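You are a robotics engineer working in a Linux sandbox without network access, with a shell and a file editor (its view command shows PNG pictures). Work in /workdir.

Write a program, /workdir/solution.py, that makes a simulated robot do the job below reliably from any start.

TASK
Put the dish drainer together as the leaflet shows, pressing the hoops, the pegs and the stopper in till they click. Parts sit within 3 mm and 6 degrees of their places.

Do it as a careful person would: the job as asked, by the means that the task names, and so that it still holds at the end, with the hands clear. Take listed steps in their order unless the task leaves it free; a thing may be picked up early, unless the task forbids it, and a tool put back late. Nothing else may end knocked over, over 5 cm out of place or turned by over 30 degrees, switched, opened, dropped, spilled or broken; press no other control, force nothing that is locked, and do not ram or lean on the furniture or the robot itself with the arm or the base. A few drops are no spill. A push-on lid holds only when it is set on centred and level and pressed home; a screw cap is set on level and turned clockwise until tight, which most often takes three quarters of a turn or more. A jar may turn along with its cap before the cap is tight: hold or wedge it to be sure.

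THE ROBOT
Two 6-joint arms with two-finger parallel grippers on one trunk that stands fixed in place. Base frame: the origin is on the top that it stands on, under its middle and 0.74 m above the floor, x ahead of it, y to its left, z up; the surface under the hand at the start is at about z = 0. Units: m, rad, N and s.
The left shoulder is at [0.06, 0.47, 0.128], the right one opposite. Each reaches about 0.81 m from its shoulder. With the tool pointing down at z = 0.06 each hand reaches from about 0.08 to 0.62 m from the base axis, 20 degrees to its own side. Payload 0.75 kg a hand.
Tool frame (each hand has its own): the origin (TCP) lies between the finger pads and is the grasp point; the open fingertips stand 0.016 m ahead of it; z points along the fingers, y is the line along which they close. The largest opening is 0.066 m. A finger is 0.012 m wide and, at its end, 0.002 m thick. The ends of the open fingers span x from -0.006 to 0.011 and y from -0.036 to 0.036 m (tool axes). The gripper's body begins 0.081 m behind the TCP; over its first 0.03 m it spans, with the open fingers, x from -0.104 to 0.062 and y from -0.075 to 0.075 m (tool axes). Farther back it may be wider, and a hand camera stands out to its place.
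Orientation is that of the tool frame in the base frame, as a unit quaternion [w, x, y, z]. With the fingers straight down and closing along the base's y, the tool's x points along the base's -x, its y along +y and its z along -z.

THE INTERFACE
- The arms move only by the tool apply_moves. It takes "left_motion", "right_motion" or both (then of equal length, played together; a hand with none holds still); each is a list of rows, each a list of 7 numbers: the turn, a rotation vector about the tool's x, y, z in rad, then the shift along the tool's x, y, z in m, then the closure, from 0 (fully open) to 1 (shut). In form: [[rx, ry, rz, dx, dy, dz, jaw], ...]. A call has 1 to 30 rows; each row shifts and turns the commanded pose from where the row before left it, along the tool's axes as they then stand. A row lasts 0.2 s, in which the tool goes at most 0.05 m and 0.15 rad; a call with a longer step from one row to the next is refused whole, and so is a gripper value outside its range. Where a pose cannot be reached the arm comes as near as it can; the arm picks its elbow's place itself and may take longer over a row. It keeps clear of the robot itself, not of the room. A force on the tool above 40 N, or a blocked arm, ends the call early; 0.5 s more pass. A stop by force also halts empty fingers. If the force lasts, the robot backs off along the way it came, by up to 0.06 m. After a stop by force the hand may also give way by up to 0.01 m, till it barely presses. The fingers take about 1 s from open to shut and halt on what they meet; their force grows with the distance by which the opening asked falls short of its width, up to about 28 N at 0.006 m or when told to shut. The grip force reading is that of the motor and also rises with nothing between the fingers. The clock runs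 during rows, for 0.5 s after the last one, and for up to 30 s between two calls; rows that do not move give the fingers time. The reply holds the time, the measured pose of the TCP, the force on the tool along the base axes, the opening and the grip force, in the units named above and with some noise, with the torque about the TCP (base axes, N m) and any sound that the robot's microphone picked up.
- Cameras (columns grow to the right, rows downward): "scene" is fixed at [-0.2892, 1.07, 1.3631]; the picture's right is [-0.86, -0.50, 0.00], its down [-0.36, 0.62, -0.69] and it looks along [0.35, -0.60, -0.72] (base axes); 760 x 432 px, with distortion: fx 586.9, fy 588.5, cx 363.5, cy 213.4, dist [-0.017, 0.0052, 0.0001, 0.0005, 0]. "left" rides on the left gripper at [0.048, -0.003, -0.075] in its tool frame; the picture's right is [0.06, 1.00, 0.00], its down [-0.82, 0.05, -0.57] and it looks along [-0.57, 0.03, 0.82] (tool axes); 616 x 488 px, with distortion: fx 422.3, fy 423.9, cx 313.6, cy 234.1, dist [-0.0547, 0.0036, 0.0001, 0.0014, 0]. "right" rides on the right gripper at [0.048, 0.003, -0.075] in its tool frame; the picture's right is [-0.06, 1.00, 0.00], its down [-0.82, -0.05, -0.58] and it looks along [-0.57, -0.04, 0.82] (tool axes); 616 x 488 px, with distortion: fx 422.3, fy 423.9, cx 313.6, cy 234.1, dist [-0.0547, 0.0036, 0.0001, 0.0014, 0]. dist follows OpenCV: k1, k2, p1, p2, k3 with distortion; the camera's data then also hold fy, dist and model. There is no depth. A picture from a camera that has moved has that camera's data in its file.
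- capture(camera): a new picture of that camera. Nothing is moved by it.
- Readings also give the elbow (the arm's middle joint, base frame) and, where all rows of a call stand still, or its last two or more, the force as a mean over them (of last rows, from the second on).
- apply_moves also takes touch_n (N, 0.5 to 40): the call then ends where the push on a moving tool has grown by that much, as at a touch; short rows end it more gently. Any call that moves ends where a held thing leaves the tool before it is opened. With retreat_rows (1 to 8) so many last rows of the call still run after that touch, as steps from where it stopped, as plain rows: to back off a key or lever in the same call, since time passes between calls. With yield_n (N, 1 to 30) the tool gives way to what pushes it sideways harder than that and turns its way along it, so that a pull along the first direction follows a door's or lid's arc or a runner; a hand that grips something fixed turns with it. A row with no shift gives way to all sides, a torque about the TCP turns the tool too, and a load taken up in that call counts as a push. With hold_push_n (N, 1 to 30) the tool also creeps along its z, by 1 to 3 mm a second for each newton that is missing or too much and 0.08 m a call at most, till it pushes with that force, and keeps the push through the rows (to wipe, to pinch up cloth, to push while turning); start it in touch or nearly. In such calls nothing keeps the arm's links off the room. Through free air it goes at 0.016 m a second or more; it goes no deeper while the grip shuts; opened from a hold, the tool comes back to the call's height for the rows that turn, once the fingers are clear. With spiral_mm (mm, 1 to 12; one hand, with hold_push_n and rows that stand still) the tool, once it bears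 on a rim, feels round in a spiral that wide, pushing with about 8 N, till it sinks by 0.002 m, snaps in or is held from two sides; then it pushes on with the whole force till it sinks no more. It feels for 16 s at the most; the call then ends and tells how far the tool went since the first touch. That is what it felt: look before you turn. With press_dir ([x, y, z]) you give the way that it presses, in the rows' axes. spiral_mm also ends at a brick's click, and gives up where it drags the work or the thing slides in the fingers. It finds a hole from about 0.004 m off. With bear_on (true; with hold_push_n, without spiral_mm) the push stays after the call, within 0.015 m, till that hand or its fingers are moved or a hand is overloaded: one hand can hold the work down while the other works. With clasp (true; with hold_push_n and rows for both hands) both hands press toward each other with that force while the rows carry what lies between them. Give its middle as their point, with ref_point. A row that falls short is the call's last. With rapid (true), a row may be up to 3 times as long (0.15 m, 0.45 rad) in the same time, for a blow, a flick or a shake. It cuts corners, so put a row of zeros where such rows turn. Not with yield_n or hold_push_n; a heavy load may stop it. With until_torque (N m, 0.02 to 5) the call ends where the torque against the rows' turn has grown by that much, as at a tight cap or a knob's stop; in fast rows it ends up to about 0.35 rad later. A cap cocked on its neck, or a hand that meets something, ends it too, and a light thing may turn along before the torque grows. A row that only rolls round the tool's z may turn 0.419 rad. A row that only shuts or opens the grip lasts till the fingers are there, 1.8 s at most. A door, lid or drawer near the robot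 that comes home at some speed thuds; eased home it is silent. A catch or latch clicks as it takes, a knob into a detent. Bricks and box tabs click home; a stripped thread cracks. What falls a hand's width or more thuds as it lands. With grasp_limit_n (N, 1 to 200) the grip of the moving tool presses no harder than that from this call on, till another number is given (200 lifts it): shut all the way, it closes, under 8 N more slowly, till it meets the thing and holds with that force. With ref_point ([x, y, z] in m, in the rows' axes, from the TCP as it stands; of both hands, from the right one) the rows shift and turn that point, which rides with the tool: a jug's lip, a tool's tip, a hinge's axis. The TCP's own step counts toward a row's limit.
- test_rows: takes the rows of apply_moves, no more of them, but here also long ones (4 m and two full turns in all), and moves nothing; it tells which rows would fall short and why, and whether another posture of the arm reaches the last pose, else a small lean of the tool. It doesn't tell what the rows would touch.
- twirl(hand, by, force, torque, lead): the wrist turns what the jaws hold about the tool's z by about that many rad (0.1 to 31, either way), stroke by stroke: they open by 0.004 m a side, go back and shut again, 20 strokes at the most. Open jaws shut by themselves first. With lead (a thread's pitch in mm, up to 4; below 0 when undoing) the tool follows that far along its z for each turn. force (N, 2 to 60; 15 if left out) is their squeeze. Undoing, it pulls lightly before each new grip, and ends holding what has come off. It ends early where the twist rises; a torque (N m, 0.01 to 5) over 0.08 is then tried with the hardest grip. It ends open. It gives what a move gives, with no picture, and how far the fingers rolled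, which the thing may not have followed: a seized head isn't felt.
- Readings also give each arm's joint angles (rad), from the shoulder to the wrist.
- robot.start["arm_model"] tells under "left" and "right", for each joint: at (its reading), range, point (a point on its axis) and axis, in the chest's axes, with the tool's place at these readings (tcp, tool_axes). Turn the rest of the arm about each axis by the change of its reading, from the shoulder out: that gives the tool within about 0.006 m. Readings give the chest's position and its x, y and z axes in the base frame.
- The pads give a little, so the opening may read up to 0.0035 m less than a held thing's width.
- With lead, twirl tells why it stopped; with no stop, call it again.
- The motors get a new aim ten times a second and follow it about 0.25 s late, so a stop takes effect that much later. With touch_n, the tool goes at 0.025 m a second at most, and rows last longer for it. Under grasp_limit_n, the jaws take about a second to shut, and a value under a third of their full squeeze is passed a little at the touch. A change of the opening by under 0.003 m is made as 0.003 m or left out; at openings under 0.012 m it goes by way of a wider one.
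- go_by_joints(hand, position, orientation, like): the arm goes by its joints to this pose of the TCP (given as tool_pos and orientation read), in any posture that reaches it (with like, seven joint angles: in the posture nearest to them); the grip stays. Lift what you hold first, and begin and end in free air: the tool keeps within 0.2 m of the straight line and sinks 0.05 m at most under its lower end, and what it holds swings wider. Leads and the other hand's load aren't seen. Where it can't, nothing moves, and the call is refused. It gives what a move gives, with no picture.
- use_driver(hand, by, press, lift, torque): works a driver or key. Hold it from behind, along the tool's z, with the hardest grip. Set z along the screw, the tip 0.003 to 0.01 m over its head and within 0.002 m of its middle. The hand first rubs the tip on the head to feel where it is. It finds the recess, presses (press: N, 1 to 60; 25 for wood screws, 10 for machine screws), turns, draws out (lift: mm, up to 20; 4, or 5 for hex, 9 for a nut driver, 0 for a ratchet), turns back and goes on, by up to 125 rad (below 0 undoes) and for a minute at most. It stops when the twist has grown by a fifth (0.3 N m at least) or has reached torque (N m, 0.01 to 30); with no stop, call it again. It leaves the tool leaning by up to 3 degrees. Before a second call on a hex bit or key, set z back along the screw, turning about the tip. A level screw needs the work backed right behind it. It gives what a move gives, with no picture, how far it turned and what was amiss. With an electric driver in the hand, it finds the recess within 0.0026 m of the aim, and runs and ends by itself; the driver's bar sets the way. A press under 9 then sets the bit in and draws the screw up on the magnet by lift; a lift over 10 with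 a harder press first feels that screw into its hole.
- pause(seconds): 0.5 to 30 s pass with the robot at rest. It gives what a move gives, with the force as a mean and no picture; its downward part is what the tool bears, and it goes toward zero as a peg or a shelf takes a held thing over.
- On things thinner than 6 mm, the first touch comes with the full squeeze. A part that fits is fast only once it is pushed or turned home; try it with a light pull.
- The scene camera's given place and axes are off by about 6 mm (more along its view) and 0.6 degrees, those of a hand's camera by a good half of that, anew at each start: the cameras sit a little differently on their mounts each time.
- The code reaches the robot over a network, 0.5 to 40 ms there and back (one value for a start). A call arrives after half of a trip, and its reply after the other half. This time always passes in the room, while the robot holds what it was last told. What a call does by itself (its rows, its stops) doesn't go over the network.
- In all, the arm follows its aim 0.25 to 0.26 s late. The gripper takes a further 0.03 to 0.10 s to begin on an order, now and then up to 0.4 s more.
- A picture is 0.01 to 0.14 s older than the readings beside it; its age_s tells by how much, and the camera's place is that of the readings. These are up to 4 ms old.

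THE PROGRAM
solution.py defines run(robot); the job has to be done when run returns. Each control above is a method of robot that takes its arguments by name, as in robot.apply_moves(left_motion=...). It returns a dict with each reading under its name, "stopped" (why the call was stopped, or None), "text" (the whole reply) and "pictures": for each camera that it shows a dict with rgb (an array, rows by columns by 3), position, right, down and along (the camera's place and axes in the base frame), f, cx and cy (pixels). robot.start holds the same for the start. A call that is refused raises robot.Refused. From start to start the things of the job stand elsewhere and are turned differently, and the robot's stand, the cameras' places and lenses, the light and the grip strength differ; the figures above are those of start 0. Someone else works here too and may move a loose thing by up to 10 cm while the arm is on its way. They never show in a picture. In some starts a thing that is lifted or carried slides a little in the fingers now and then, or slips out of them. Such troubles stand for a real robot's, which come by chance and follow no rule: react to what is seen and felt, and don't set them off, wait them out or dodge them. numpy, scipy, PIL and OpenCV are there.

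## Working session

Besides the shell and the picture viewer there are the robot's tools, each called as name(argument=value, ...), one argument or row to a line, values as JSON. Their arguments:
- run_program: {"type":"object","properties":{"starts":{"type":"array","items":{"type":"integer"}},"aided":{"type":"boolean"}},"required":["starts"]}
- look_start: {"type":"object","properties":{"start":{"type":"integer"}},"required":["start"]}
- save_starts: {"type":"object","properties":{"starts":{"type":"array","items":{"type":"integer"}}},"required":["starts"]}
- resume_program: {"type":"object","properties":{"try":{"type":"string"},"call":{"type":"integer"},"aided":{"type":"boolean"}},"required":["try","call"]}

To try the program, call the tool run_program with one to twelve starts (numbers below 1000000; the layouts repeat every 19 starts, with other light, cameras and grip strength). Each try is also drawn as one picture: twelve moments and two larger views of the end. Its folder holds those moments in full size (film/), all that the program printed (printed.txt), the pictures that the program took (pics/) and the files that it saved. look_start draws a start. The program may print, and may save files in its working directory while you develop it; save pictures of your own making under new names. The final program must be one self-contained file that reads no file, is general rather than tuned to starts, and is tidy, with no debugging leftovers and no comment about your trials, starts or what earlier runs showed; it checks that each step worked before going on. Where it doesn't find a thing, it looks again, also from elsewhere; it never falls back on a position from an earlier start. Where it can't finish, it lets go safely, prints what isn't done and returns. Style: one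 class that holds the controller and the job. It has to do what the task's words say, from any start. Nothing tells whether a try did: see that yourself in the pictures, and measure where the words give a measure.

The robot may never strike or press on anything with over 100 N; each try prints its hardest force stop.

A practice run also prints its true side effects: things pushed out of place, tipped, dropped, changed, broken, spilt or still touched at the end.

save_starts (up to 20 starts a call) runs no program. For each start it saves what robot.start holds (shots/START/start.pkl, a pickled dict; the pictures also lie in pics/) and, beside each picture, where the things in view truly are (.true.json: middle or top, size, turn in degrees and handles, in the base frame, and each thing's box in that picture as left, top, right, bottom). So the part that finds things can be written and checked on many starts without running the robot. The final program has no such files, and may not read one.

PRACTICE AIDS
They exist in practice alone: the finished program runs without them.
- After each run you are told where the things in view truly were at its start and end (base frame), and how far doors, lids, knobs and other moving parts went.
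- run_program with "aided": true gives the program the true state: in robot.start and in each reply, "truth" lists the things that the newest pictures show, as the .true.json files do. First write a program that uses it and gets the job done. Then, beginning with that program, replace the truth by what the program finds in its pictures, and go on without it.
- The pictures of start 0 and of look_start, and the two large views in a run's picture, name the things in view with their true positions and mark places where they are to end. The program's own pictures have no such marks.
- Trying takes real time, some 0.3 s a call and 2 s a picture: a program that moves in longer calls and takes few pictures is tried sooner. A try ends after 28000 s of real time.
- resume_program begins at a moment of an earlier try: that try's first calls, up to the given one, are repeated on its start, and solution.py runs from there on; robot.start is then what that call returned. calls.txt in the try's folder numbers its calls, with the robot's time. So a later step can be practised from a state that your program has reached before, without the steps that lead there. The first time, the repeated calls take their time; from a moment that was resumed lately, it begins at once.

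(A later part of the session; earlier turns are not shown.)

```bash
cd /workdir && cat src/h_hands.py src/z_dev.py; cat rng.sh build.py dev/whole.py dev/faults.py dev/rec.py
```

```text
    # -------------------------------------------------------------- choosing grips

    def holding_costs(self, arm, part, held, openings, rise):
        """For rows of tool poses at a part, what it costs the arm to come to each, to be there
        and to `rise` from there."""
        around = self.surroundings(without=[part])
        Q = solve_joints(arm.root, np.array([held, held @ shift(-0.02 * EZ), shift(rise * EZ) @ held,
                                             held @ shift(-STAND_OFF * EZ)]))
        room = np.where(np.abs(Q - Q[0]).max((0, 3)) < 0.9, joint_room(Q).min(0), -1)
        costs = np.where(room > 0.02, 0.6 * np.exp(-np.abs(room) / 0.12), np.inf)
        costs += 0.05 * np.abs(Q[0, ..., 3])
        gaps = np.full(costs.shape, 1.0)
        for postures in Q:
            t, g = np.nonzero(np.isfinite(costs) & (gaps > 0.5 * MM))
            if len(t):
                gaps[t, g] = np.minimum(gaps[t, g], self.clearance(arm, postures[t, g], around,
                                                                   openings[g]))
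        tightness = 0.6 * np.exp(-np.abs(gaps) / (5 * MM)) + 2 * np.exp(-np.abs(gaps) / MM)
        return np.where(gaps > 0.5 * MM, costs + tightness, np.inf)

    def seat_pose(self, seat):
        return (seat.host.part.pose if seat.host else self.base) @ seat.place

    def setting_costs(self, arm, part, seat, tools, openings):
        held = (self.seat_pose(seat) @ part.kind.turns)[:, None] @ tools
        costs = self.holding_costs(arm, part, held, openings, seat.depth + HOVER)
        return costs + 0.5 * (np.arccos(-tools[:, 2, 2].clip(-1, 1)) / (45 * DEG)) ** 2

    def prospects(self, part, seat):
        """For each hand and grip, what it costs to get the part seated from there."""
        kind, own = part.kind, part.kind.grips
        costs = direct = {arm.hand: own.setting + self.setting_costs(
            arm, part, seat, own.tools, own.openings).min(0) for arm in self.arms}
        if all(np.isinf(each.min()) for each in direct.values()):
            raise DeadEnd(f"no hand can get at the seat of the {kind.name}")
        passing = np.array([passing_costs(kind, *grip).min(0) for grip in zip(own.tools, own.widths)])
        for _ in range(2):
            costs = {arm.hand: np.minimum(direct[arm.hand], (passing + costs[arm.other.hand]).min(1))
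                     for arm in self.arms}
        return costs

    def best_pick(self, options, prospects=None):
        """The cheapest way to take up a part, out of pairs of a part and a set of grips, as
        arguments for `pick`, or None."""
        least, choice = np.inf, None
        for (part, grips), arm in itertools.product(options, self.arms):
            held = (part.pose @ grips.turns)[:, None] @ grips.tools
            costs = self.holding_costs(arm, part, held, grips.openings, LIFT) + grips.costs
            costs += prospects[arm.hand] if prospects else 0
            costs += self.random.uniform(0, 0.3 * self.misses, costs.shape)
            if costs.min(initial=np.inf) < least:
                least = costs.min()
                choice = arm, part, grips, *np.unravel_index(costs.argmin(), costs.shape)
        if choice: self.note("pick", choice[1].kind.name, choice[0].hand, round(least, 2), self.tell(choice[2], choice[4]), "askew" if choice[2].askew else "" if prospects else "pinch")
        return choice

    def makeshift_pick(self, parts):
        """The cheapest way to take up one of these parts, which no proper grip can reach."""
        choice = self.best_pick(
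            (part, makeshifts(part, self.surroundings(without=[part]), self.random, skew))
            for part in parts for skew in (0, 25 * DEG))
        if choice is None:
            raise DeadEnd(f"no hand can get at the {parts[0].kind.name}")
        return choice

    def meeting(self, giver, tool, opening, n=800):
        """A posture in which the giver offers its part to the other hand's grip `tool`."""
        part, taker = giver.held, giver.other
        own = inv(part.in_hand)
        across = unit(own[:3, 2] - tool[:3, 2]) * np.sign(-giver.root[1, 3])
        up = -unit(own[:3, 2] + tool[:3, 2] + 1e-3 * np.cross(across, (0.6, 0.64, 0.48)))
        R = (rot(self.random.normal(0, 0.3, (n, 3))) @ about(1, self.random.normal(-0.3, 0.8, n))
             @ np.array([np.cross(across, up), across, up]))
        M = pose(R, self.random.uniform((0.2, -0.1, 0.18), (0.4, 0.1, 0.32), (n, 3)))
        back = shift(np.outer((0, -STAND_OFF), EZ))[:, None]
        give, take = solve_joints(giver.root, M @ own @ back), solve_joints(taker.root, M @ tool @ back)
        room = np.minimum(joint_room(give), joint_room(take)).min(0)
        costs = np.exp(-room / 0.2) + joint_distance(give[0], giver.q) + 2 * M[:, 2, 3]
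        costs += 0.1 * (np.abs(give[0, :, 3]) + np.abs(take[0, :, 3]))
        around = self.surroundings(without=[part])
        for i in np.argsort(np.where(room > 0.05, costs, np.inf))[:min(40, np.sum(room > 0.05))]:
            links = [ball_gaps(link_balls(a.root, A[0, i]), self.balls_of(b, B[0, i], opening)).min()
                     for a, A, b, B in ((giver, give, taker, take), (taker, take, giver, give))]
            if min(*links, *self.clearance(giver, give[:, i], around, load=self.load_of(giver)),
                   *self.clearance(taker, take[:, i], around, OPEN)) > 0.018:
                return give[0, i]
        return None

    # -------------------------------------------------------------- taking and passing parts

    def missed(self, part, how):
        """The setback for a part that was not met; unless it is held, it has to be found anew."""
        self.misses += 1
        if part in (self.left.held, self.right.held):
            return Setback(f"the {part.kind.name} {how}")
        self.doubt(part)
        return Setback(f"the {part.kind.name} {how}", part.pose[:3, 3])

    def widest(self, arm, Q, openings, room):
        """The first of these openings that leaves the fingers room in all of these postures."""
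        gaps = np.array([self.clearance(arm, Q, self.surroundings(arm), each).min() for each in openings])
        return openings[np.argmax(gaps >= min(room, gaps.max() - 0.3 * MM))]

    def confirm(self, arm, part):
        """Looks at a part from close by. If it is not where it was, a look round comes first."""
        found = self.locate(part, [self.look(arm)], arm, (2 * MM, 2 * DEG))
        if differ(found.pose, part.pose, 4 * MM, 8 * DEG) or not self.accept(part, found):
            part.questioned = not part.questioned
            if part.questioned:
                raise Setback(f"the {part.kind.name} is not where it was",
                              None if arm.other.held is part else part.pose[:3, 3])

    def take(self, arm, part, grips, grip):
        """Comes to a part, looks at it once more and closes the fingers on it."""
        giver = arm.other if arm.other.held is part else None
        tool, width, opening = grips.tools[grip], grips.widths[grip], grips.openings[grip]
        approach = tool @ shift(np.outer((-STAND_OFF, -0.03, -0.012, 0), EZ))
        Q = solve_joints(arm.root, part.pose @ approach)
        self.set_jaws(arm, self.widest(arm, Q[:1], np.linspace(OPEN, opening, 4), 8 * MM))
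        self.travel(arm, Q[0], insist=giver is None)
        self.confirm(arm, part)
        opening = self.widest(arm, Q[1:], np.minimum(opening + mm(12, 8, 4, 0), OPEN), 4.5 * MM)
        self.set_jaws(arm, opening)
        goal = part.pose @ tool
        pushes = []
        for M, pace in zip(part.pose @ approach[1:], (0.01, 0.006, 0.004)):
            self.line(arm, M, pace)
            pushes.append(-goal[:3, 2] @ self.reply[arm.hand + "_wrist_force"])
            short = gap(M, arm.tool)[:3] @ goal[:3, 2]
            self.note("near", pushes[-1], short / MM)
            if pushes[-1] > 24 or pushes[-1] > pushes[0] + 10 and short > 2.5 * MM:
                self.draw_back(arm, opening)
                raise self.missed(part, "could not be reached")
        self.trim(arm, goal, mm(0, 0, 8)[None], goal[:3, :3].T / (1.2 * MM),
                  4 if pushes[-1] < pushes[0] + 10 else 0)
        self.note("at grip", opening / MM, gap(arm.tool, goal) * UNITS)
        self.set_jaws(arm, 0)
        self.note("shut", arm.opening / MM, width / MM, self.reply[arm.hand + "_finger_force"], gap(arm.tool, goal) * UNITS)
        if not max(0 if grips.askew else width - 6 * MM, EMPTY) < arm.opening < width + 3 * MM:
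            self.draw_back(arm, max(opening, arm.opening + JAW_ROOM))
            raise self.missed(part, "is not in the fingers")
        arm.held, part.in_hand = part, inv(arm.tool) @ part.pose
        part.width, part.setting, part.questioned = width, grips.setting[grip], False
        if giver:
            self.draw_back(giver, giver.opening + JAW_ROOM)

    def draw_back(self, arm, opening):
        """Opens the fingers and draws them back along their line."""
        arm.held = None
        self.set_jaws(arm, opening + 2 * MM)
        self.line(arm, arm.tool @ shift(-STAND_OFF * EZ), 0.008, all_the_way=False)

    def pick(self, arm, part, grips, turn, grip):
        """Takes a part up. One that is taken askew turns in the fingers, and is only laid down
        in the open."""
        self.park(arm.other)
        part.pose = part.pose @ grips.turns[turn]
        self.take(arm, part, grips, grip)
        self.lift(arm, LIFT)
        if grips.askew:
            self.put_down(arm)
            raise Setback(f"the {part.kind.name} had to be moved into the open")
        return arm

    def put_down(self, arm):
        """Lays the held part down where there is room, lets go, and sees how it has come to lie."""
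        part, spots = arm.held, self.random.uniform(*WORK_AREA * (1, 0.93, 1), (4000, 3))
        self.park(arm.other)
        poses = resting(part.kind, spots, self.surroundings(without=[part]), self.random)
        room = solid_gaps(self.surroundings(without=[part, "table", "tray", "rack"]),
                          placed(poses, part.kind.skin), 0.07).min(1)
        poses, room = poses[room > 0.01], room[room > 0.01]
        tools = poses @ inv(part.in_hand)
        costs = self.holding_costs(arm, part, tools[:, None], np.array([min(part.width + JAW_ROOM, OPEN)]), LIFT)
        costs = costs[:, 0] + 30 * (poses[:, 2, 3] - room) + 2 * length(poses[:, :3, 3] - arm.tool[:3, 3])
        if np.isinf(costs.min(initial=np.inf)):
            raise Setback(f"there is no room to put the {part.kind.name} down")
        self.travel(arm, solve_joints(arm.root, shift(0.025 * EZ) @ tools[costs.argmin()]))
        self.line(arm, tools[costs.argmin()], 0.004)
        self.doubt(part)
        self.draw_back(arm, part.width + JAW_ROOM)
        self.take_stock(part.pose[:3, 3])

    def offer(self, giver, costs):
        """Holds the part out for the cheapest of these turns and grips of the other hand, and
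        gives that grip. If none will do, the part is laid down to be taken anew."""
        part, kind = giver.held, giver.held.kind
        for index in np.argsort(costs, axis=None)[:30]:
            turn, grip = np.unravel_index(index, costs.shape)
            if np.isinf(costs[turn, grip]):
                break
            posture = self.meeting(giver, kind.turns[turn] @ kind.grips.tools[grip],
                                   kind.grips.openings[grip])
            if posture is not None:
                self.note("pass", giver.other.hand, round(costs[turn, grip], 2), self.tell(kind.grips, grip))
                part.in_hand = part.in_hand @ kind.turns[turn]
                self.travel(giver, posture)
                return grip
        self.put_down(giver)
        raise Setback(f"the {kind.name} cannot be passed on")

    def measure_held(self, arm, count, keep_off=None, host=None):
        """Has the other hand's camera measure how the part sits in the fingers, against the
        `host` that is to take it, if any. Tells whether it sits about as was thought."""
        part, expected = arm.held, arm.held.pose
        self.open_up(arm.other)
        views = self.observe(arm.other, part, count, keep_off)
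        if host:
            self.accept(host, self.locate(host, views, arm.other, (1.5 * MM, 0.7 * DEG)))
            for view in views:
                self.anchor(view, host.kind.form, host.pose, self.surroundings(arm.other, [host]),
                            stiffness(0.5 * MM, 0.1 * DEG), 25)
        found, pads = self.locate(part, views, arm.other), turn_onto(EZ, arm.tool[:3, 1])
        turns = rot(np.outer(np.arange(-48, 49, 6) * DEG, pads[:, 2])) @ part.pose[:3, :3]
        places = part.pose[:3, 3] + grid(np.zeros(3), 0.042, 0.002) @ pads.T
        slid = search(views, part.kind.form, turns, places, 3, stiffness(3 * MM, 3 * DEG),
                      self.surroundings(arm.other, [part]))
        if slid.merit > 1.15 * found.merit: self.note("  slid", slid.hits, round(slid.share, 2), gap(slid.pose, part.pose) * UNITS)
        if not self.accept(part, slid if slid.merit > 1.15 * found.merit else found):
            raise Setback(f"the {part.kind.name} does not show in the fingers")
        return not differ(part.pose, expected, 6 * MM, 10 * DEG)

    def bring(self, arm, seat, prospects):
        """Brings the held part over its seat, by way of the other hand if that is better."""
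        part, kind = arm.held, arm.held.kind
        for _ in range(6):
            tool = inv(part.in_hand)
            setting = part.setting + self.setting_costs(
                arm, part, seat, tool[None], np.array([min(part.width + JAW_ROOM, OPEN)]))[:, 0]
            passing = passing_costs(kind, tool, part.width) + prospects[arm.other.hand]
            if np.isfinite(setting.min()) and setting.min() <= passing.min():
                part.in_hand = part.in_hand @ inv(kind.turns[setting.argmin()])
                self.travel(arm, solve_joints(arm.root, self.tool_over(arm, seat, seat.depth + HOVER)))
                return arm
            grip = self.offer(arm, passing)
            if self.measure_held(arm, 2):
                arm = arm.other
                self.take(arm, part, kind.grips, grip)
        raise Setback(f"no grip on the {kind.name} reaches its seat")

    def tool_over(self, arm, seat, height):
        """The tool's pose that has the held part `height` over its seat."""
        return self.seat_pose(seat) @ shift(height * EZ) @ inv(arm.held.in_hand)

    def tell(self, kind, grip):
        T = kind.tools[grip]
        return "w%.0f at %s tilt %.0f" % (kind.widths[grip] / MM, T[:3, 3] / MM, np.arccos(-T[2, 2]) / DEG)

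    def tell_feet(self, arm):
        if not arm.held or not getattr(self, "now", None):
            return ""
        foot = shift(arm.held.kind.feet.mean(0))
        return gap(inv(self.seat_pose(self.now)) @ arm.held.pose @ foot, foot) * UNITS

    def note(self, *what):
        pass
rng () 
{ 
    awk -v a=$2 -v b=$3 '$1>=a && $1<=b' runs/$1/notes.txt | grep -v "${4:-step \|trim\|anchor}" | sed -E 's/([0-9]\.[0-9]{2})[0-9]+/\1/g; s/^([0-9]+) [0-9]+s /\1 /; s/  +/ /g' | cut -c1-${5:-140}
}
import sys,glob
def lib(): return ''.join(open(f).read() for f in sorted(glob.glob('/workdir/src/*.py')))
if __name__=='__main__':
    s=lib()
    for f in sys.argv[1:]: s+='\n'+open(f).read()
    open('/workdir/solution.py','w').write(s)
def exp(job): job.run()
class Faulty(Dev):
    def setup(s):
        s.rng=np.random.default_rng(int(abs(s.robot.start['right_tool_pos'][0])*1e4)+int(abs(s.robot.start['left_tool_pos'][1])*1e4)*7+SALT)
        groups=[[0],[1,2,3,4],[5,6,7,8,9,10,11],[12,13],[14,15]]
        s.drops={int(s.rng.choice(groups[g])) for g in s.rng.choice(5,NDROP,replace=False,p=[.06,.26,.28,.2,.2])}
        s.shifts={int(s.rng.choice([0,12,13]))} if s.rng.random()<.2 else set()
        s.note('PLAN',s.drops,s.shifts); print('PLAN',s.drops,s.shifts)
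    drops=shifts=()
    def send(s,arm,aims):
        if s.robot.n>1800: raise RuntimeError('too long')
        i=s.seats.index(s.now) if getattr(s,'now',None) else -1
        if arm.held and i in s.drops and len(aims)>4 and arm.closure==1 and not arm.other.held and s.rng.random()<(.2 if s.lifting else 1):
            s.drops.remove(i); k=int(s.rng.integers(max(2,len(aims)//3),len(aims)))
            super().send(arm,aims[:k]); s.note('INJECT drop',arm.held.kind.name,arm.held.pose[:3,3]/MM)
            for c in (max(0,1-(arm.opening+.016)/OPEN),1.0):
                arm.closure=c; super().send(arm,[arm.aim]*2)
            arm.aim,arm.stopped=arm.q-arm.offsets,True
            raise Setback('injected',arm.tool[:3,3])
        super().send(arm,aims)
    lifting=False
    def lift(s,*a):
        s.lifting=True
        try: super().lift(*a)
        finally: s.lifting=False
    def fetch(s,seat):
        i=s.seats.index(seat)
        if i in s.shifts and s.loose(seat.kind) and not any(a.held for a in s.arms):
            s.shifts.remove(i)
            for p in s.loose(seat.kind)[:1]:
                for _ in range(200):
                    a=s.rng.uniform(0,7); d=s.rng.uniform(.02,.1)
                    M=shift(np.array([np.cos(a),np.sin(a),0])*d)@p.pose@pose(p.pose[:3,:3].T@about(2,s.rng.normal(0,.3))@p.pose[:3,:3])
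                    if solid_gaps(s.surroundings(without=[p,'tray','table']),placed(M,p.kind.balls)).min()>.01:
                        s.note('INJECT shift',p.kind.name,(M-p.pose)[:3,3]/MM); p.pose=M; break
        return super().fetch(seat)
SALT=1; NDROP=3
def run(robot):
    job=Faulty(Rec(robot)); job.setup()
    try: job.run()
    except Exception: traceback.print_exc(file=__import__('sys').stdout)
    finally: job.dump()

import pickle, time, traceback
np.set_printoptions(precision=2, suppress=True, linewidth=200)
class Rec:
    def __init__(s, robot):
        s.robot=robot; s.start=robot.start; s.Refused=robot.Refused; s.log=[]; s.n=0
    def __getattr__(s, name):
        def call(**kw):
            r=getattr(s.robot,name)(**kw); s.n+=1
            d={k:v for k,v in r.items() if k not in('pictures','text')}
            if name=='capture': d['pictures']={c:{k:v for k,v in p.items() if k!='rgb'} for c,p in r['pictures'].items()}
            s.log.append((name,None,d)); return r
        return call
def extra(r): return [l for l in r['text'].split('\n') if l and not l.startswith(('t:','left','right','chest'))]
class Dev(Job):
    def __init__(s, robot):
        s.views=[]; s.live=[]; s.tag=''; s.moves=[]; s.t0=time.time(); super().__init__(robot)
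    def look(s, arm):
        v=super().look(arm); s.views.append(dict(n=s.robot.n,hand=arm.hand,cam=v.cam,mount=arm.mount,opening=arm.opening,tag=s.tag,tools=[a.tool for a in s.arms],openings=[a.opening for a in s.arms],base=s.fixtures.get('base',(0,None))[1],parts=[(p.kind.name,p.pose) for p in s.parts],held=[a.held and (a.held.kind.name,a.held.pose) for a in s.arms],qs=[a.q for a in s.arms],anchored=v.cam)); v.entry=s.views[-1]; return v
    def anchor(s,view,*a):
        r=super().anchor(view,*a); view.entry['anchored']=view.cam; return r
    def send(s, arm, aims, **o):
        q0=arm.q
        try: super().send(arm,aims,**o)
        finally:
            s.moves.append((s.robot.n,arm.hand,q0-arm.offsets,arm.q-arm.offsets,arm.aim,np.array(aims),s.tag))
            x=[l for l in extra(s.reply) if not l.startswith('stops so')]
            if x: s.note('   #',x)
    def note(s,*w):
        if w[0]=='calibrate':
            x=w[3]; k=3+18*(w[1]=='right')
            if w[2]>=9: s.note("cal",w[1],w[2],'off',x[k:k+6]/DEG,'mount',x[k+6:k+9]/MM,x[k+9:k+12]/DEG,'root',x[k+12:k+15]/MM,'base',x[:2]/MM,round(x[2]/DEG,2),'rms %.2f'%w[4][36:].std(),'%.0fs'%(time.time()-s.t0))
        else:
            print(s.robot.n,'%.0fs'%(time.time()-s.t0),*w,file=open('notes.txt','a'))
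            if w[0] in('SETBACK','DEAD END','lost','MOVED'): print(s.robot.n,str(w[1])[:60])
    def dump(s):
        print('MB',__import__('resource').getrusage(0).ru_maxrss//1024,'cpu',int(time.process_time()),'calls',s.robot.n)
        pickle.dump(dict(start=s.robot.start,log=s.robot.log,views=s.views,fixtures={k:m for k,(f,m) in s.fixtures.items()},moves=s.moves,base=s.fixtures.get('base',(0,None))[1],cal={a.hand:(a.offsets,a.mount,a.given_mount,a.root) for a in s.arms}),open('log.pkl','wb'))
def run(robot):
    job=Dev(Rec(robot))
    try: exp(job)
    except Exception: traceback.print_exc(file=__import__('sys').stdout)
    finally: job.dump()
```

```bash
cd /workdir && for r in 012_start8 012_start10; do echo == $r; grep -n "=====\|SETBACK\|DEAD\|pop\|INJECT\|lost" runs/$r/notes.txt | cut -d: -f2- | cut -c1-150 | head -70; done
```

```text
== 012_start8
87 471s ===== stopper 0
87 471s DEAD END no hand can get at the seat of the stopper
87 471s ===== peg 1
97 505s INJECT drop peg [370.51  46.16 127.32]
99 506s SETBACK injected
100 507s lost peg [0.37 0.05 0.14]
121 570s ===== peg 1
156 628s ===== stopper 0
156 628s DEAD END no hand can get at the seat of the stopper
156 628s ===== peg 2
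212 710s ===== stopper 0
212 710s DEAD END no hand can get at the seat of the stopper
212 710s ===== peg 3
244 761s ===== stopper 0
244 762s DEAD END no hand can get at the seat of the stopper
244 762s ===== peg 4
323 879s ===== stopper 0
323 879s DEAD END no hand can get at the seat of the stopper
323 879s ===== low hoop 5
375 942s ===== stopper 0
375 943s DEAD END no hand can get at the seat of the stopper
375 943s ===== low hoop 6
407 996s ===== stopper 0
407 996s DEAD END no hand can get at the seat of the stopper
407 996s ===== low hoop 7
426 1031s SETBACK the low hoop has shifted in the fingers
426 1031s ===== low hoop 7
451 1082s ===== stopper 0
451 1082s DEAD END no hand can get at the seat of the stopper
451 1082s ===== low hoop 8
494 1146s ===== stopper 0
494 1146s DEAD END no hand can get at the seat of the stopper
494 1146s ===== tall hoop 9
532 1194s ===== stopper 0
532 1195s DEAD END no hand can get at the seat of the stopper
532 1195s ===== tall hoop 10
565 1240s ===== stopper 0
565 1240s DEAD END no hand can get at the seat of the stopper
565 1240s ===== tall hoop 11
576 1254s INJECT drop tall hoop [430.88 304.38 223.85]
578 1255s SETBACK injected
579 1255s lost tall hoop [0.43 0.3  0.24]
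595 1287s ===== tall hoop 11
697 1500s ===== stopper 0
697 1500s DEAD END no hand can get at the seat of the stopper
697 1500s ===== holder 12
711 1522s INJECT drop holder [396.64 -68.5  134.08]
713 1523s SETBACK injected
714 1524s lost holder [ 0.4  -0.06  0.14]
728 1548s ===== holder 12
825 1933s DEAD END no hand can get at the seat of the holder
825 1933s ===== holder 13
858 1978s ===== stopper 0
858 1978s DEAD END no hand can get at the seat of the stopper
858 1978s ===== holder 12
867 1991s    # ['heard: pop']
924 2087s ===== stopper 0
924 2087s DEAD END no hand can get at the seat of the stopper
924 2087s ===== peg 1
983 2149s SETBACK the peg does not click
983 2149s ===== peg 1
1011 2181s ===== stopper 0
1011 2181s DEAD END no hand can get at the seat of the stopper
1011 2181s ===== peg 2
1066 2240s SETBACK the peg does not click
1066 2240s ===== peg 2
1095 2276s ===== stopper 0
1095 2276s DEAD END no hand can get at the seat of the stopper
1095 2276s ===== peg 3
1149 2328s SETBACK the peg does not click
== 012_start10
93 516s ===== stopper 0
142 615s ===== peg 1
179 676s ===== peg 2
190 689s INJECT drop peg [ 309.75 -111.8   123.85]
192 691s SETBACK injected
193 691s lost peg [ 0.31 -0.11  0.13]
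216 744s ===== peg 2
253 800s ===== peg 3
286 855s ===== peg 4
295 905s SETBACK the peg could not be reached
319 964s ===== peg 4
384 1096s ===== low hoop 5
420 1144s ===== low hoop 6
454 1193s ===== low hoop 7
486 1238s ===== low hoop 8
519 1282s ===== tall hoop 9
533 1313s INJECT drop tall hoop [366.45  15.72 304.68]
534 1314s    # ['heard: pop, thud']
535 1315s SETBACK injected
536 1315s lost tall hoop [0.37 0.01 0.31]
560 1391s ===== stopper 0
617 1456s SETBACK the stopper does not click
617 1456s ===== stopper 0
646 1488s ===== peg 1
697 1542s SETBACK the peg does not click
697 1542s ===== peg 1
732 1580s ===== peg 2
795 1636s SETBACK the peg does not click
795 1636s ===== peg 2
826 1669s ===== peg 3
876 1720s SETBACK the peg does not click
876 1720s ===== peg 3
905 1753s ===== peg 4
957 1807s SETBACK the peg does not click
957 1807s ===== peg 4
986 1839s ===== low hoop 5
1071 1933s ===== low hoop 6
1111 1976s SETBACK the low hoop does not click
1111 1976s ===== low hoop 6
1163 2027s ===== low hoop 7
1216 2082s SETBACK the low hoop does not click
1216 2082s ===== low hoop 7
1245 2112s ===== low hoop 8
1315 2179s ===== tall hoop 9
1351 2232s ===== tall hoop 10
1394 2294s ===== tall hoop 11
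1405 2310s    # ['heard: pop']
1406 2313s    # ['heard: snap, pop']
1415 2338s SETBACK the tall hoop is not where it was
1415 2338s ===== stopper 0
1479 2450s SETBACK the stopper does not sit in its place
1489 2467s ===== stopper 0
1634 2747s DEAD END no stopper is to be seen
1634 2747s ===== peg 1
1666 2782s ===== stopper 0
1666 2782s DEAD END no stopper is to be seen
1666 2782s ===== peg 2
1696 2812s ===== stopper 0
1696 2812s DEAD END no stopper is to be seen
1696 2812s ===== peg 3
1729 2848s ===== stopper 0
1729 2848s DEAD END no stopper is to be seen
1729 2848s ===== peg 4
1759 2879s ===== stopper 0
1759 2879s DEAD END no stopper is to be seen
1759 2879s ===== low hoop 5
1797 2917s ===== stopper 0
1797 2917s DEAD END no stopper is to be seen
1797 2917s ===== low hoop 6
```

```bash
cd /workdir && . rng.sh; cat runs/012_start8/printed.txt | head -8 | cut -c1-250; rng 012_start8 60 88 | cut -c1-120| head -40; echo; rng 012_start8 858 875; echo; rng 012_start10 1394 1416; ls runs | tr '\n' ' '
```

```text
PLAN {1, 11, 12} set()
87 no hand can get at the seat of the stopper
99 injected
100 peg
156 no hand can get at the seat of the stopper
212 no hand can get at the seat of the stopper
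244 no hand can get at the seat of the stopper
323 no hand can get at the seat of the stopper
67 board tray 348 0.72
67 found peg [ 260.39 -187.36 61.88] [0. 0. 1.]
67 found peg [ 315.28 -190.19 61.58] [0. 0. 1.]
67 found peg [ 370.22 -193.11 61.92] [ 0. -0. 1.]
67 found peg [ 425.03 -195.87 62.33] [-0. -0. 1.]
67 found divider [ 264.19 -310.54 66.17] [ 0. -0. 1.]
67 found divider [ 334. -314.14 66.28] [ 0. -0. 1.]
68 hunt holder 469 0.97 [ 489.99 -372.26 57.42]
68 found holder [ 489.99 -372.26 57.42] [-0. -0. 1.]
68 hunt holder 409 0.95 [ 499.93 -256.75 57.26]
68 found holder [ 499.93 -256.75 57.26] [0. 0. 1.]
68 hunt stopper 140 0.99 [ 520.78 -166.43 17.4 ]
68 found stopper [ 520.78 -166.43 17.4 ] [ 0.32 0.61 -0.72]
74 hunt holder 757 0.94 [ 490.15 -372.57 56.98]
74 found holder [ 490.15 -372.57 56.98] [-0. 0. 1.]
80 hunt holder 656 0.89 [ 500.23 -256.79 56.92]
80 found holder [ 500.23 -256.79 56.92] [-0. 0. 1.]
87 hunt stopper 241 0.95 [ 521.29 -166.48 16.87]
87 found stopper [ 521.29 -166.48 16.87] [ 0.31 0.62 -0.72]
87 ===== stopper 0
87 DEAD END no hand can get at the seat of the stopper
87 ===== peg 1
87 pick peg left 0.66 w13 at [-1.06 0. 41.06] tilt 45 

858 refit holder 81 0.88 [-0.22 -0.49 0.11 -0.07 -0.39 -0.22]
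858 check [-0.22 -0.49 0.11 -0.07 -0.39 -0.22]
858 ===== stopper 0
858 DEAD END no hand can get at the seat of the stopper
858 ===== holder 12
858 pick holder left 3.61 w54 at [ 0. 1.3 28.75] tilt 30 
861 refit holder 65 0.68 [ 0.11 -0.06 -0.06 -0.3 -0.09 0.36]
862 near 6.35 0.22
863 near 5.95 -0.05
864 near 7.72 2.27
867 # ['heard: pop']
868 at grip 66.0 [ 2.17 0.75 0.89 0.37 -0.71 -0.13]
869 shut 53.0 54.0 27.4 [ 0.05 0.3 -0. 0.6 -0.48 -0.24]
870 pass right 3.02 w54 at [ 0. 20. -26.5] tilt 90

1394 refit tall hoop 40 0.95 [-0.08 -0.13 0.88 -0.19 0.61 -0.16]
1394 check [-0.08 -0.13 0.88 -0.19 0.61 -0.16]
1394 ===== tall hoop 11
1394 pick tall hoop left 3.53 w12 at [-11. -16.5 55. ] tilt 90 
1400 refit tall hoop 62 0.76 [-1.68 -0.22 -0.73 -0.16 0.39 -0.11]
1402 near 4.43 0.90
1403 near -0.17 1.96
1404 near 3.43 -0.28
1404 at grip 26.0 [-0.08 -0.24 -0.82 -0.2 -0.1 0.11]
1405 # ['heard: pop']
1405 shut 13.1 12.0 32.9 [-0.08 -0.14 -0.62 -0.18 -0. 0.16]
1406 # ['heard: snap, pop']
1406 pass right 2.8 w12 at [ 0. 5.3 62.42] tilt 45
1413 refit tall hoop 75 0.49 [-1.33 0.34 1.61 0.87 -0.51 0.71]
1413 slid 96 0.59 [ 1.57 0.42 -1.91 -3.1 -0.7 1.09]
1415 refit tall hoop 7 0.54 [-0.42 -0.35 0.18 0.31 0.13 -0.12]
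1415 SETBACK the tall hoop is not where it was
1415 ===== stopper 0
002_start0 003_start6 004_start0 004_start6 005_start0 005_start1 006_start0 006_start1 006_start2 007_start0 007_start1 008_start0 008_start1 008_start11 008_start2 008_start3 008_start6 009_start0 009_start11 009_start2 009_start20 009_start3 009_start4 009_start5 009_start6 009_start7 009_start8 010_start10 010_start12 010_start13 010_start14 010_start15 010_start16 010_start17 010_start18 010_start30 010_start9 011_start0 011_start1 011_start11 011_start13 011_start15 011_start17 011_start2 011_start5 011_start7 011_start9 012_start10 012_start11 012_start12 012_start14 012_start16 012_start18 012_start3 012_start4 012_start6 012_start8 
```

```bash
cd /workdir && cat src/c_parts.py src/c_plus.py
```

```text
# ------------------------------------------------------------------ the kit
# The base's frame: x along its rails toward the pockets, y toward the pegs, z up; its origin
# lies BASE_LEVEL over the table. A part's frame lies in its middle, with z up when it is seated.

BASE_LEVEL = 2 * MM
PEG_SOCKETS = [mm(-145 + 66 * i, 85, 31.7) for i in range(4)]
HOOP_SOCKETS = [mm(-150 + 35 * i, -50, 30.7) for i in range(7)]
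DRAIN = mm(135, 93, 13.3)
POCKETS = [mm(133.3, 13, 5), mm(133.3, -77.2, 5)]
POCKET_TOP = 36 * MM
BASE_HALF = mm(180, 130)


def socket(top, foot, radius, bore, n):
    return (tube(np.r_[top[:2], foot], top - mm(0, 0, 2), radius)
            + ring(top, radius, n + 4, 1, GREY) + ring(top - mm(0, 0, 1.3), bore, n, -1, GREY))


def base_shape():
    items = []
    for first, last, y in ((-167.1, 75.1, 85), (-165, 75, 0), (-165, 75, -100)):
        centre, half = mm((first + last) / 2, y, 0), mm((last - first) / 2, 7.45)
        items += box(centre - np.r_[half, 0], centre + np.r_[half, 16.8 * MM])
        items += frame(centre + mm(0, 0, 16.8), half, (28, 2), -1, GREY, EZ)
        items += frame(centre + mm(0, 0, 5.2), half, (28, 2), -1, GREY, -EZ)
    for top in PEG_SOCKETS:
        items += socket(top, 16 * MM, 7.3 * MM, 4.12 * MM, 12)
    for top, side in itertools.product(HOOP_SOCKETS, (50, -50)):
        items += socket(top + mm(0, side, 0), 16 * MM, 6.9 * MM, 3.07 * MM, 10)
    items += socket(DRAIN, 0, 14.5 * MM, 9.03 * MM, 20)
    for floor in POCKETS:
        items += walls(floor, mm(30.9, 39.5), POCKET_TOP - floor[2], 2 * MM)
        items += frame(floor + mm(0, 0, 31), mm(30.9, 39.5), (8, 10), -1, GREY, EZ)
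        items += frame(floor + mm(0, 0, 0.2), mm(30.9, 39.5), (8, 10), -1, GREY, -EZ)
        items += frame(floor + mm(0, 0, 0.2), mm(28.9, 37.5), (8, 10), 1, GREY)
    items += frame(mm(0, 0, 22), mm(177.4, 127.3), (24, 18), -1, GREY, cut=20 * MM)
    items += walls(mm(0, 0, 0), BASE_HALF, 21.5 * MM, 2.2 * MM)
    return shape(items + box(np.r_[-BASE_HALF, 0], np.r_[BASE_HALF, 4.5 * MM]))


def drum(low, high, radius, n, m, inside, tint):
    """An upright cylinder with n points on each side and m round each end."""
    low, high = mm(0, 0, low), mm(0, 0, high)
    return (bar(low + mm(0, 0, 0.3), high - mm(0, 0, 0.3), radius * MM, n, inside, tint)
            + ring(low, radius * MM, m, inside, tint, -EZ)
            + ring(high, radius * MM, m, inside, tint, EZ))


def block(lo, hi, n, inside, tint, bevel=0.0):
    return box(lo, hi) + outline(lo, hi, n, inside, tint, bevel)


def peg_shape():
    return shape(drum(-38, 49.5, 6.55, 18, 12, 1, WHITE) + drum(49.5, 52.5, 4.7, 0, 8, 1, WHITE)
                 + drum(-52.5, -38, 3.9, 3, 8, 1, WHITE), plain=True)


def hoop_shape(height, tint):
    top, turn = height / 2 - 6, np.linspace(0, np.pi / 2, 5)
    items = block(mm(-6, -27.2, top - 6), mm(6, 27.2, top + 6), (3, 10, 3), 1, tint, 0.45 * MM)
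    for side in (1, -1):
        corner = mm(0, 36, top - 14) + 14 * MM * np.c_[0 * turn, np.cos(turn), np.sin(turn)]
        wire = np.vstack([mm(0, 50, -height / 2), corner, mm(0, 27.2, top)]) * (1, side, 1)
        for a, b in zip(wire, wire[1:]):
            items += bar(a, b, 2.68 * MM, int(length(b - a) / 0.005), -1, GREY)
    return shape(items, plain=True)


def holder_shape():
    half, rim, corner = mm(27.1, 36.1), mm(0, 0, 46.9), 4.5 * MM
    items = walls(mm(0, 0, -47.2), half, 94.4 * MM, 3 * MM, 3 * MM)
    items += box(mm(-24, -33, -47.2), mm(24, 33, -44.5))
    for side in (1, -1):
        items += frame(side * rim, half - 0.3 * MM, (8, 10), 1, WHITE, side * EZ, corner)
    items += frame(rim, half - 3 * MM, (8, 10), 1, WHITE, cut=3 * MM)
    for x, y in itertools.product((1, -1), (1, -1)):
        axis = np.r_[(half - corner) * (x, y), 0]
        for way in (EZ, -EZ):
            items += points(between(axis - rim, axis + rim, 12), way, x * EX, y * EY, 1, WHITE, corner)
        items += box(mm(20 * x, 2.5 * y, -44.5), mm(24 * x, 8.3 * y, 47.2))
        items += frame(mm(22 * x, 5.4 * y, 47.1), mm(2, 2.9), (1, 2), 1, GREY)
    return shape(items)


def divider_shape():
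    return shape(block(mm(-23.3, -1.6, -57), mm(23.3, 1.6, 33.2), (8, 1, 16), 1, TEAL, 0.1 * MM)
                 + block(mm(-14.5, -4, 35), mm(14.5, 4, 57), (8, 2, 6), 1, TEAL, 0.4 * MM),
                 plain=True)


def stopper_shape():
    return shape(drum(-15.5, -6.8, 8.75, 3, 16, 1, RED) + drum(-6.8, -3.6, 13.7, 1, 28, 1, RED)
                 + drum(-3.6, 17, 6.85, 6, 16, 1, RED), plain=True)


def board_shape(half, collars, radius, height, more=()):
    items = block(np.r_[-half, 0], np.r_[half, BOARD_TOP], (24, 18, 0), 1, WOOD)
    for x, y in collars:
        items += tube(mm(x, y, 9), mm(x, y, height), radius * MM)
        items += ring(mm(x, y, height), radius * MM, 6, 1, GREY)
    return shape(items + list(more))


def leaflet_shape():
    """The leaning leaflet with the space behind it; its frame lies at the middle of its foot."""
    lean, items = pose(about(1, 28.8 * DEG), mm(0, 0, 3)), []
    corners = at(lean, mm(0, -210, 0, 0, 210, 0, 0, 210, 300, 0, -210, 300).reshape(-1, 3))
    for a, b in zip(corners, np.roll(corners, -1, 0)):
        items += points(between(a, b, 30), unit(b - a), np.cross(unit(b - a), lean[:3, 0]), 0, 1, WHITE)
    return shape(items + [("solid", (lean @ shift(mm(40, 0, 150)), mm(40, 210, 150), False))]
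                 + box(mm(165, -900, 0), mm(400, 900, 900)))


BOARD_TOP = 8.7 * MM
BASE = base_shape()
LEAFLET = leaflet_shape()
TRAY = board_shape(mm(150, 115), [(x, 88) for x in range(-110, 56, 55)], 10, 21,
                   box(mm(-107, -55, 9), mm(-93, -15, 24)) + box(mm(-37, -55, 9), mm(-23, -15, 24)))
RACK = board_shape(mm(160, 85), itertools.product(range(-135, 136, 45), (50, -50)), 8, 31)
TABLE = shape(box(mm(-300, -900, -100), mm(900, 900, 0)))
STAND = shape(tube(mm(0, 0, 0), mm(0, 0, 900), 50 * MM)
              + tube(mm(60, 470, 0), mm(60, 470, 25), 120 * MM)
              + tube(mm(60, 470, 0), mm(60, 470, 160), 70 * MM)
              + tube(mm(60, -470, 0), mm(60, -470, 25), 120 * MM)
              + tube(mm(60, -470, 0), mm(60, -470, 160), 70 * MM))
UNSEEN = shape(box(mm(120, -550, 0), mm(700, 550, 135)) + box(mm(520, -350, 0), mm(800, 350, 300)))
FORMS = {"base": BASE, "tray": TRAY, "rack": RACK}


def unseen_beside(base):
    """The space round the base that may be taken up before it has been looked at."""
    corners = at(base, np.array([(x, y, 0) for x in (-1, 1) for y in (-1, 1)]) * np.r_[BASE_HALF, 0])
    (_, right, _), (far, left, _) = corners.min(0), corners.max(0) + 0.015
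    return shape(box(np.array([0.12, left, 0]), mm(700, 550, 135))
                 + box(mm(120, -550, 0), np.array([0.7, right - 0.015, 0.125]))
                 + box(np.array([far, -0.35, 0]), mm(800, 350, 135))
                 + box(np.array([far + 0.06, -0.35, 0]), mm(800, 350, 300)))


# ------------------------------------------------------------------ grips and seats

JAW_ROOM = 10 * MM
STAND_OFF = 0.055


def grips(width, spots, closing, approach, tilts, depths=(0,), cost=0.0, setting=0.0):
    """Ways to hold a part, in its frame: the pads close on a spot that lies `depth` (mm) ahead
    of the grasp point, with the approach tilted about the closing line. `setting` is what it
    costs more to seat the part by that grip."""
    found = []
    for spot, tilt, depth, side in itertools.product(spots, tilts, depths, (1, -1)):
        y, z = side * closing, rot(closing * tilt * DEG) @ approach
        tool = pose(np.c_[np.cross(y, z), y, z], mm(*spot) - z * depth * MM) @ shift(mm(-1.5, 0, 0))
        found.append((tool, width * MM, cost + 0.03 * abs(depth), setting))
    return found


def fill(form, radius):
    """Balls that fill a shape's solids."""
    balls = []
    for M, half in zip(form.poses, form.half):
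        axes = [np.linspace(radius - h, h - radius, int(h / radius + 1.4)) if h > radius else [0]
                for h in half]
        balls += [np.r_[at(M, np.array(p)), radius] for p in itertools.product(*axes)]
    return np.array(balls)


def hand_gaps(solids, tools, openings):
    """For each pose and opening of a hand, its gap to the solids."""
    blocks = np.array_split(np.arange(len(tools)), len(tools) // 1000 + 1)
    return np.concatenate([solid_gaps(solids, placed(tools[k], hand_balls(openings[k]))).min(1)
                           for k in blocks])


def grip_set(form, turns, tools, widths, costs, setting, room=JAW_ROOM, askew=False):
    """Those grips whose fingers get round the part; grips that come askew are widened as far as
    they need. Each is as good with the part turned by any of `turns`."""
    spans = widths + np.arange(0, 21 if askew else 1, 4)[:, None] * MM
    fits = np.array([[hand_gaps(form, tools @ shift(-back * EZ), span + 5 * MM)
                      for back in mm(0, 10, 25)] for span in spans]).min(1) > 0.5 * MM
    widths = np.min(spans, 0, where=fits, initial=np.inf)
    free = widths < OPEN - 5 * MM
    return Record(turns=turns, tools=tools[free], widths=widths[free], costs=costs[free],
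                  setting=setting[free], openings=np.minimum(widths[free] + room, OPEN),
                  askew=askew)


def pinches(part, random, n):
    """Tools, widths and costs of random grips from above on the pieces of a part as it lies.
    They cost the more, the less the fingertips overlap a piece and the farther off the middle."""
    form, sizes = part.kind.form, part.kind.form.half.max(1)
    piece = random.choice(len(sizes), n, p=sizes / sizes.sum())
    frames, half, rounded = form.poses[piece], form.half[piece], form.round[piece, None]
    down = np.einsum("ni,nij->nj", random.normal(-EZ, 0.5, (n, 3)), (part.pose @ frames)[:, :3, :3])
    axes = np.eye(3)[random.integers(3, size=n)]
    y = np.where(rounded, unit(np.cross(down, EZ)), axes) * random.choice((1, -1), (n, 1))
    z = unit(down - y * np.sum(down * y, 1, keepdims=True))
    face = half * np.where(rounded, EZ, 1 - axes)
    spot = random.uniform(-1.5, 1.5, (n, 3)).clip(-1, 1) * np.maximum(face - 2.5 * MM, 0)
    depth = random.uniform(0, 14.5 * MM, n)
    bite = 16 * MM - depth + np.min((face + np.sign(z) * spot + 1e-9) / (np.abs(z) + 1e-9), 1)
    pads = frames @ pose(np.stack([np.cross(y, z), y, z], 2), spot)
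    return (pads @ shift(mm(-1.5, 0, 0) - depth[:, None] * EZ), 2 * length(y * half),
            0.4 + 3 * np.exp(-bite / (3 * MM)) + 10 * length(pads[:, :3, 3]))


def makeshifts(part, around, random, skew, n=10000):
    """A part's usual grips and random pinches, all askew by about `skew`, as far as they are
    clear of the things around."""
    own = part.kind.grips
    turn, grip = random.integers((len(own.turns), len(own.tools)), size=(n, 2)).T
    usual = own.turns[turn] @ own.tools[grip], own.widths[grip], own.costs[grip]
    tools, widths, costs = map(np.concatenate, zip(usual, pinches(part, random, 3 * n)))
    twist, tips = random.normal(0, skew, (4 * n, 3)) * (0.4, 0, 1), shift(12 * MM * EZ)
    tools = tools @ tips @ pose(rot(twist)) @ inv(tips)
    costs += 2 * skew + np.abs(twist) @ (5, 0, 2)
    gaps = hand_gaps(around, part.pose @ tools, widths + 6 * MM)
    k = random.permutation(np.flatnonzero(gaps > 0.5 * MM))[:5000]
    return grip_set(part.kind.form, np.eye(4)[None], tools[k], widths[k], costs[k],
                    costs[k] + np.inf, 6 * MM, skew > 0)


def part_kind(name, form, balls, symmetry, feet, tops, ways):
    """`feet` are the points that enter the seat first, `tops` those where it may be pressed."""
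    outward = rot(np.random.default_rng(0).normal(0, 2, (300, 3)))[:, 0]
    skin = np.union1d(np.argmax(outward @ balls[:, :3].T, 1), np.linspace(0, len(balls) - 1, 12).astype(int))
    tint, turns = form.edges[0, 13], pose(about(2, np.arange(symmetry) * 2 * np.pi / symmetry))
    return Record(name=name, form=form, balls=balls, skin=balls[skin], tint=tint,
                  patch=form.edges[form.edges[:, 13] == tint, :3],
                  size=length(form.edges[:, :3]).max(), feet=mm(*feet).reshape(-1, 3),
                  tops=mm(*tops).reshape(-1, 3), turns=turns, passes={},
                  grips=grip_set(form, turns, *(np.array(column) for column in zip(*ways))))


def peg_kind():
    form, tilts = peg_shape(), (0, 15, 30, 45, 60, 75, 90, 110, 135)
    return part_kind("peg", form, fill(form, 6.6 * MM), 18, (0, 0, -52.5), (0, 0, 52.5),
                     grips(13, [(0, 0, 40)], EY, -EZ, tilts)
                     + grips(13, [(0, 0, 15), (0, 0, -10)], EY, -EZ, tilts[2:], (0,), 0.05, 0.1)
                     + grips(13, [(0, 0, -28)], EY, -EZ, (60, 90, 120, 150), (0,), 0.1, np.inf)
                     + grips(13, [(0, 0, z) for z in (38, 10, -22)], EY, -EZ, range(45, 136, 15),
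                             (10.5,), 0, 0.2))


def hoop_kind(name, height, tint):
    form, top, tilts = hoop_shape(height, tint), height / 2 - 6, range(-75, 76, 15)
    return part_kind(name, form, fill(form, 5 * MM), 2, (0, 50, -height / 2, 0, -50, -height / 2),
                     [c for y in (0, 20, -20) for c in (0, y, height / 2)],
                     grips(12, [(0, 0, top)], EX, -EZ, tilts, (2, 9))
                     + grips(12, [(0, 19, top)], EX, -EZ, range(-90, 46, 15), (2,), 0.15, np.inf)
                     + grips(12, [(0, -19, top)], EX, -EZ, range(-45, 91, 15), (2,), 0.15, np.inf)
                     + grips(5.4, [(0, 50, 0)], EX, -EY, range(-30, 61, 30), (3,), 0.6, np.inf)
                     + grips(12, [(0, y, top) for y in (0, 18, -18)], EZ, EX, range(-45, 46, 15),
                             (11,), 0.1, np.inf))


def holder_kind():
    feet = [c for x in (27, -27) for y in (36, -36) for c in (x, y, -47.5)]
    solid = shape(box(mm(-27, -36, -47.5), mm(27, 36, 47.5)))
    return part_kind("holder", holder_shape(), fill(solid, 11 * MM), 2, feet, (),
                     grips(54, [(0, 0, 28)], EX, -EZ, range(-75, 76, 15))
                     + grips(54, [(0, 20, 28), (0, 20, 0), (0, 20, -28)], EX, -EY,
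                             range(-45, 76, 15), (0,), 0.15, 0.1)
                     + grips(3, [(0, 34.5, 38)], EY, -EZ, range(-45, 46, 15), (0, 6), 0.5, 0.2))


def divider_kind():
    form = divider_shape()
    return part_kind("divider", form, fill(form, 5 * MM), 2, (23.3, 0, -57, -23.3, 0, -57), (0, 0, 57),
                     grips(8, [(0, 0, 47)], EY, -EZ, range(-75, 76, 15), (5,))
                     + grips(3.2, [(12, 0, z) for z in (12, -15, -42)], EY, -EX, range(-45, 46, 15),
                             (2,), 0.2, np.inf)
                     + grips(29, [(0, 0, 46)], EX, EY, range(-45, 46, 15), (12.5,), 0.1, np.inf))


def stopper_kind():
    return part_kind("stopper", stopper_shape(), mm(0, 0, -6, 15, 0, 0, 10, 10).reshape(-1, 4), 18,
                     (0, 0, -17), (0, 0, 17),
                     grips(13.7, [(0, 0, 9)], EY, -EZ, range(0, 126, 15), (0, 4, 7, 10))
                     + grips(27.5, [(0, 0, -5)], EY, -EZ, range(0, 181, 15), (5, 10), 0.1, np.inf)
                     + grips(27.5, [(0, 0, -9)], EY, -EZ, range(60, 121, 15), (5, 10), 0.15, np.inf)
                     + grips(34, [(0, 0, 0)], EZ, EX, (0,), (9, 12), 0.3, np.inf))


PEG, HOLDER, DIVIDER, STOPPER = peg_kind(), holder_kind(), divider_kind(), stopper_kind()
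HOOPS = LOW_HOOP, TALL_HOOP = hoop_kind("low hoop", 82, ORANGE), hoop_kind("tall hoop", 122, TEAL)
KINDS = HOLDER, STOPPER, TALL_HOOP, LOW_HOOP, DIVIDER, PEG

# Where parts wait on the tray and on the rack.
STANDS = {"tray": [(PEG, upright(*mm(x, 88, 61.5), 0)) for x in range(-110, 56, 55)]
          + [(DIVIDER, upright(*mm(x, -35, 66), 90 * DEG)) for x in (-100, -30)],
          "rack": [(kind, upright(*mm(x, 0, z), 0)) for x in range(-135, 136, 45)
                   for kind, z in ((LOW_HOOP, 50), (TALL_HOOP, 70))]}


def leaflet_seats():
    """The seats in the leaflet's order. A seat has a mouth, where the part's feet enter, and a
    depth by which they sink; a divider's seat lies in the frame of the holder that takes it."""
    def seat(kind, mouth, depth, play, clicks=True, host=None):
        return Record(kind=kind, depth=depth * MM, play=play * MM, clicks=clicks, host=host,
                      place=shift(mouth - EZ * (kind.feet[0, 2] + depth * MM)),
                      part=None, home=False, done=False, blocked=False, presses=0, setbacks=0)

    holders = [seat(HOLDER, floor + mm(0, 0, 31), 31, 0.8, False) for floor in POCKETS]
    return ([seat(STOPPER, DRAIN, 10, 0.6)] + [seat(PEG, top, 14, 0.6) for top in PEG_SOCKETS]
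            + [seat(LOW_HOOP, top, 14, 0.8) for top in HOOP_SOCKETS[3:]]
            + [seat(TALL_HOOP, top, 14, 0.8) for top in HOOP_SOCKETS[:3]] + holders
            + [seat(DIVIDER, mm(0, 0, 47.5), 92, 0.45, False, holder) for holder in holders])


def fingertip_poses():
    """Poses of the shut hand that press down on the origin with the tips of its fingers."""
    leans = [(np.eye(3), (2.5, 0, 16))]
    for tilt, side in itertools.product((15, 30, 45), (1, -1)):
        leans += [(about(0, side * tilt * DEG), (2.5, side * 2, 16)),
                  (about(1, side * tilt * DEG), (2.5 - side * 5, 0, 16))]
    return np.concatenate([pose(about(2, np.arange(0, 360, 20) * DEG) @ DOWN @ R) @ shift(-mm(*tip))
                           for R, tip in leans])


FINGERTIPS = fingertip_poses()


def passing_costs(kind, tool, width):
    """For each turn of a part and each grip, what it costs the other hand to take the part that
    way from a hand at `tool`."""
    key = tool.round(4).tobytes()
    if key not in kind.passes:
        takers = kind.turns[:, None] @ kind.grips.tools
        costs = np.full(takers.shape[:2], np.inf)
        t, g = np.nonzero(takers[..., :3, 2] @ tool[:3, 2] < np.cos(62 * DEG))
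        giver = placed(tool, hand_balls(width + JAW_ROOM / 2))
        gaps = ball_gaps(placed(takers[t, g], hand_balls(kind.grips.openings[g])), giver)
        fingers, body = np.split(gaps, [2 * len(FINGER_BALLS)], 1)
        gaps = np.minimum(fingers.min(1), body.min(1) - 6 * MM)
        costs[t, g] = np.where(gaps > 1.5 * MM, 1 + 0.8 * np.exp(-gaps / 0.006), np.inf)
        kind.passes[key] = costs + kind.grips.costs
    return kind.passes[key]
```

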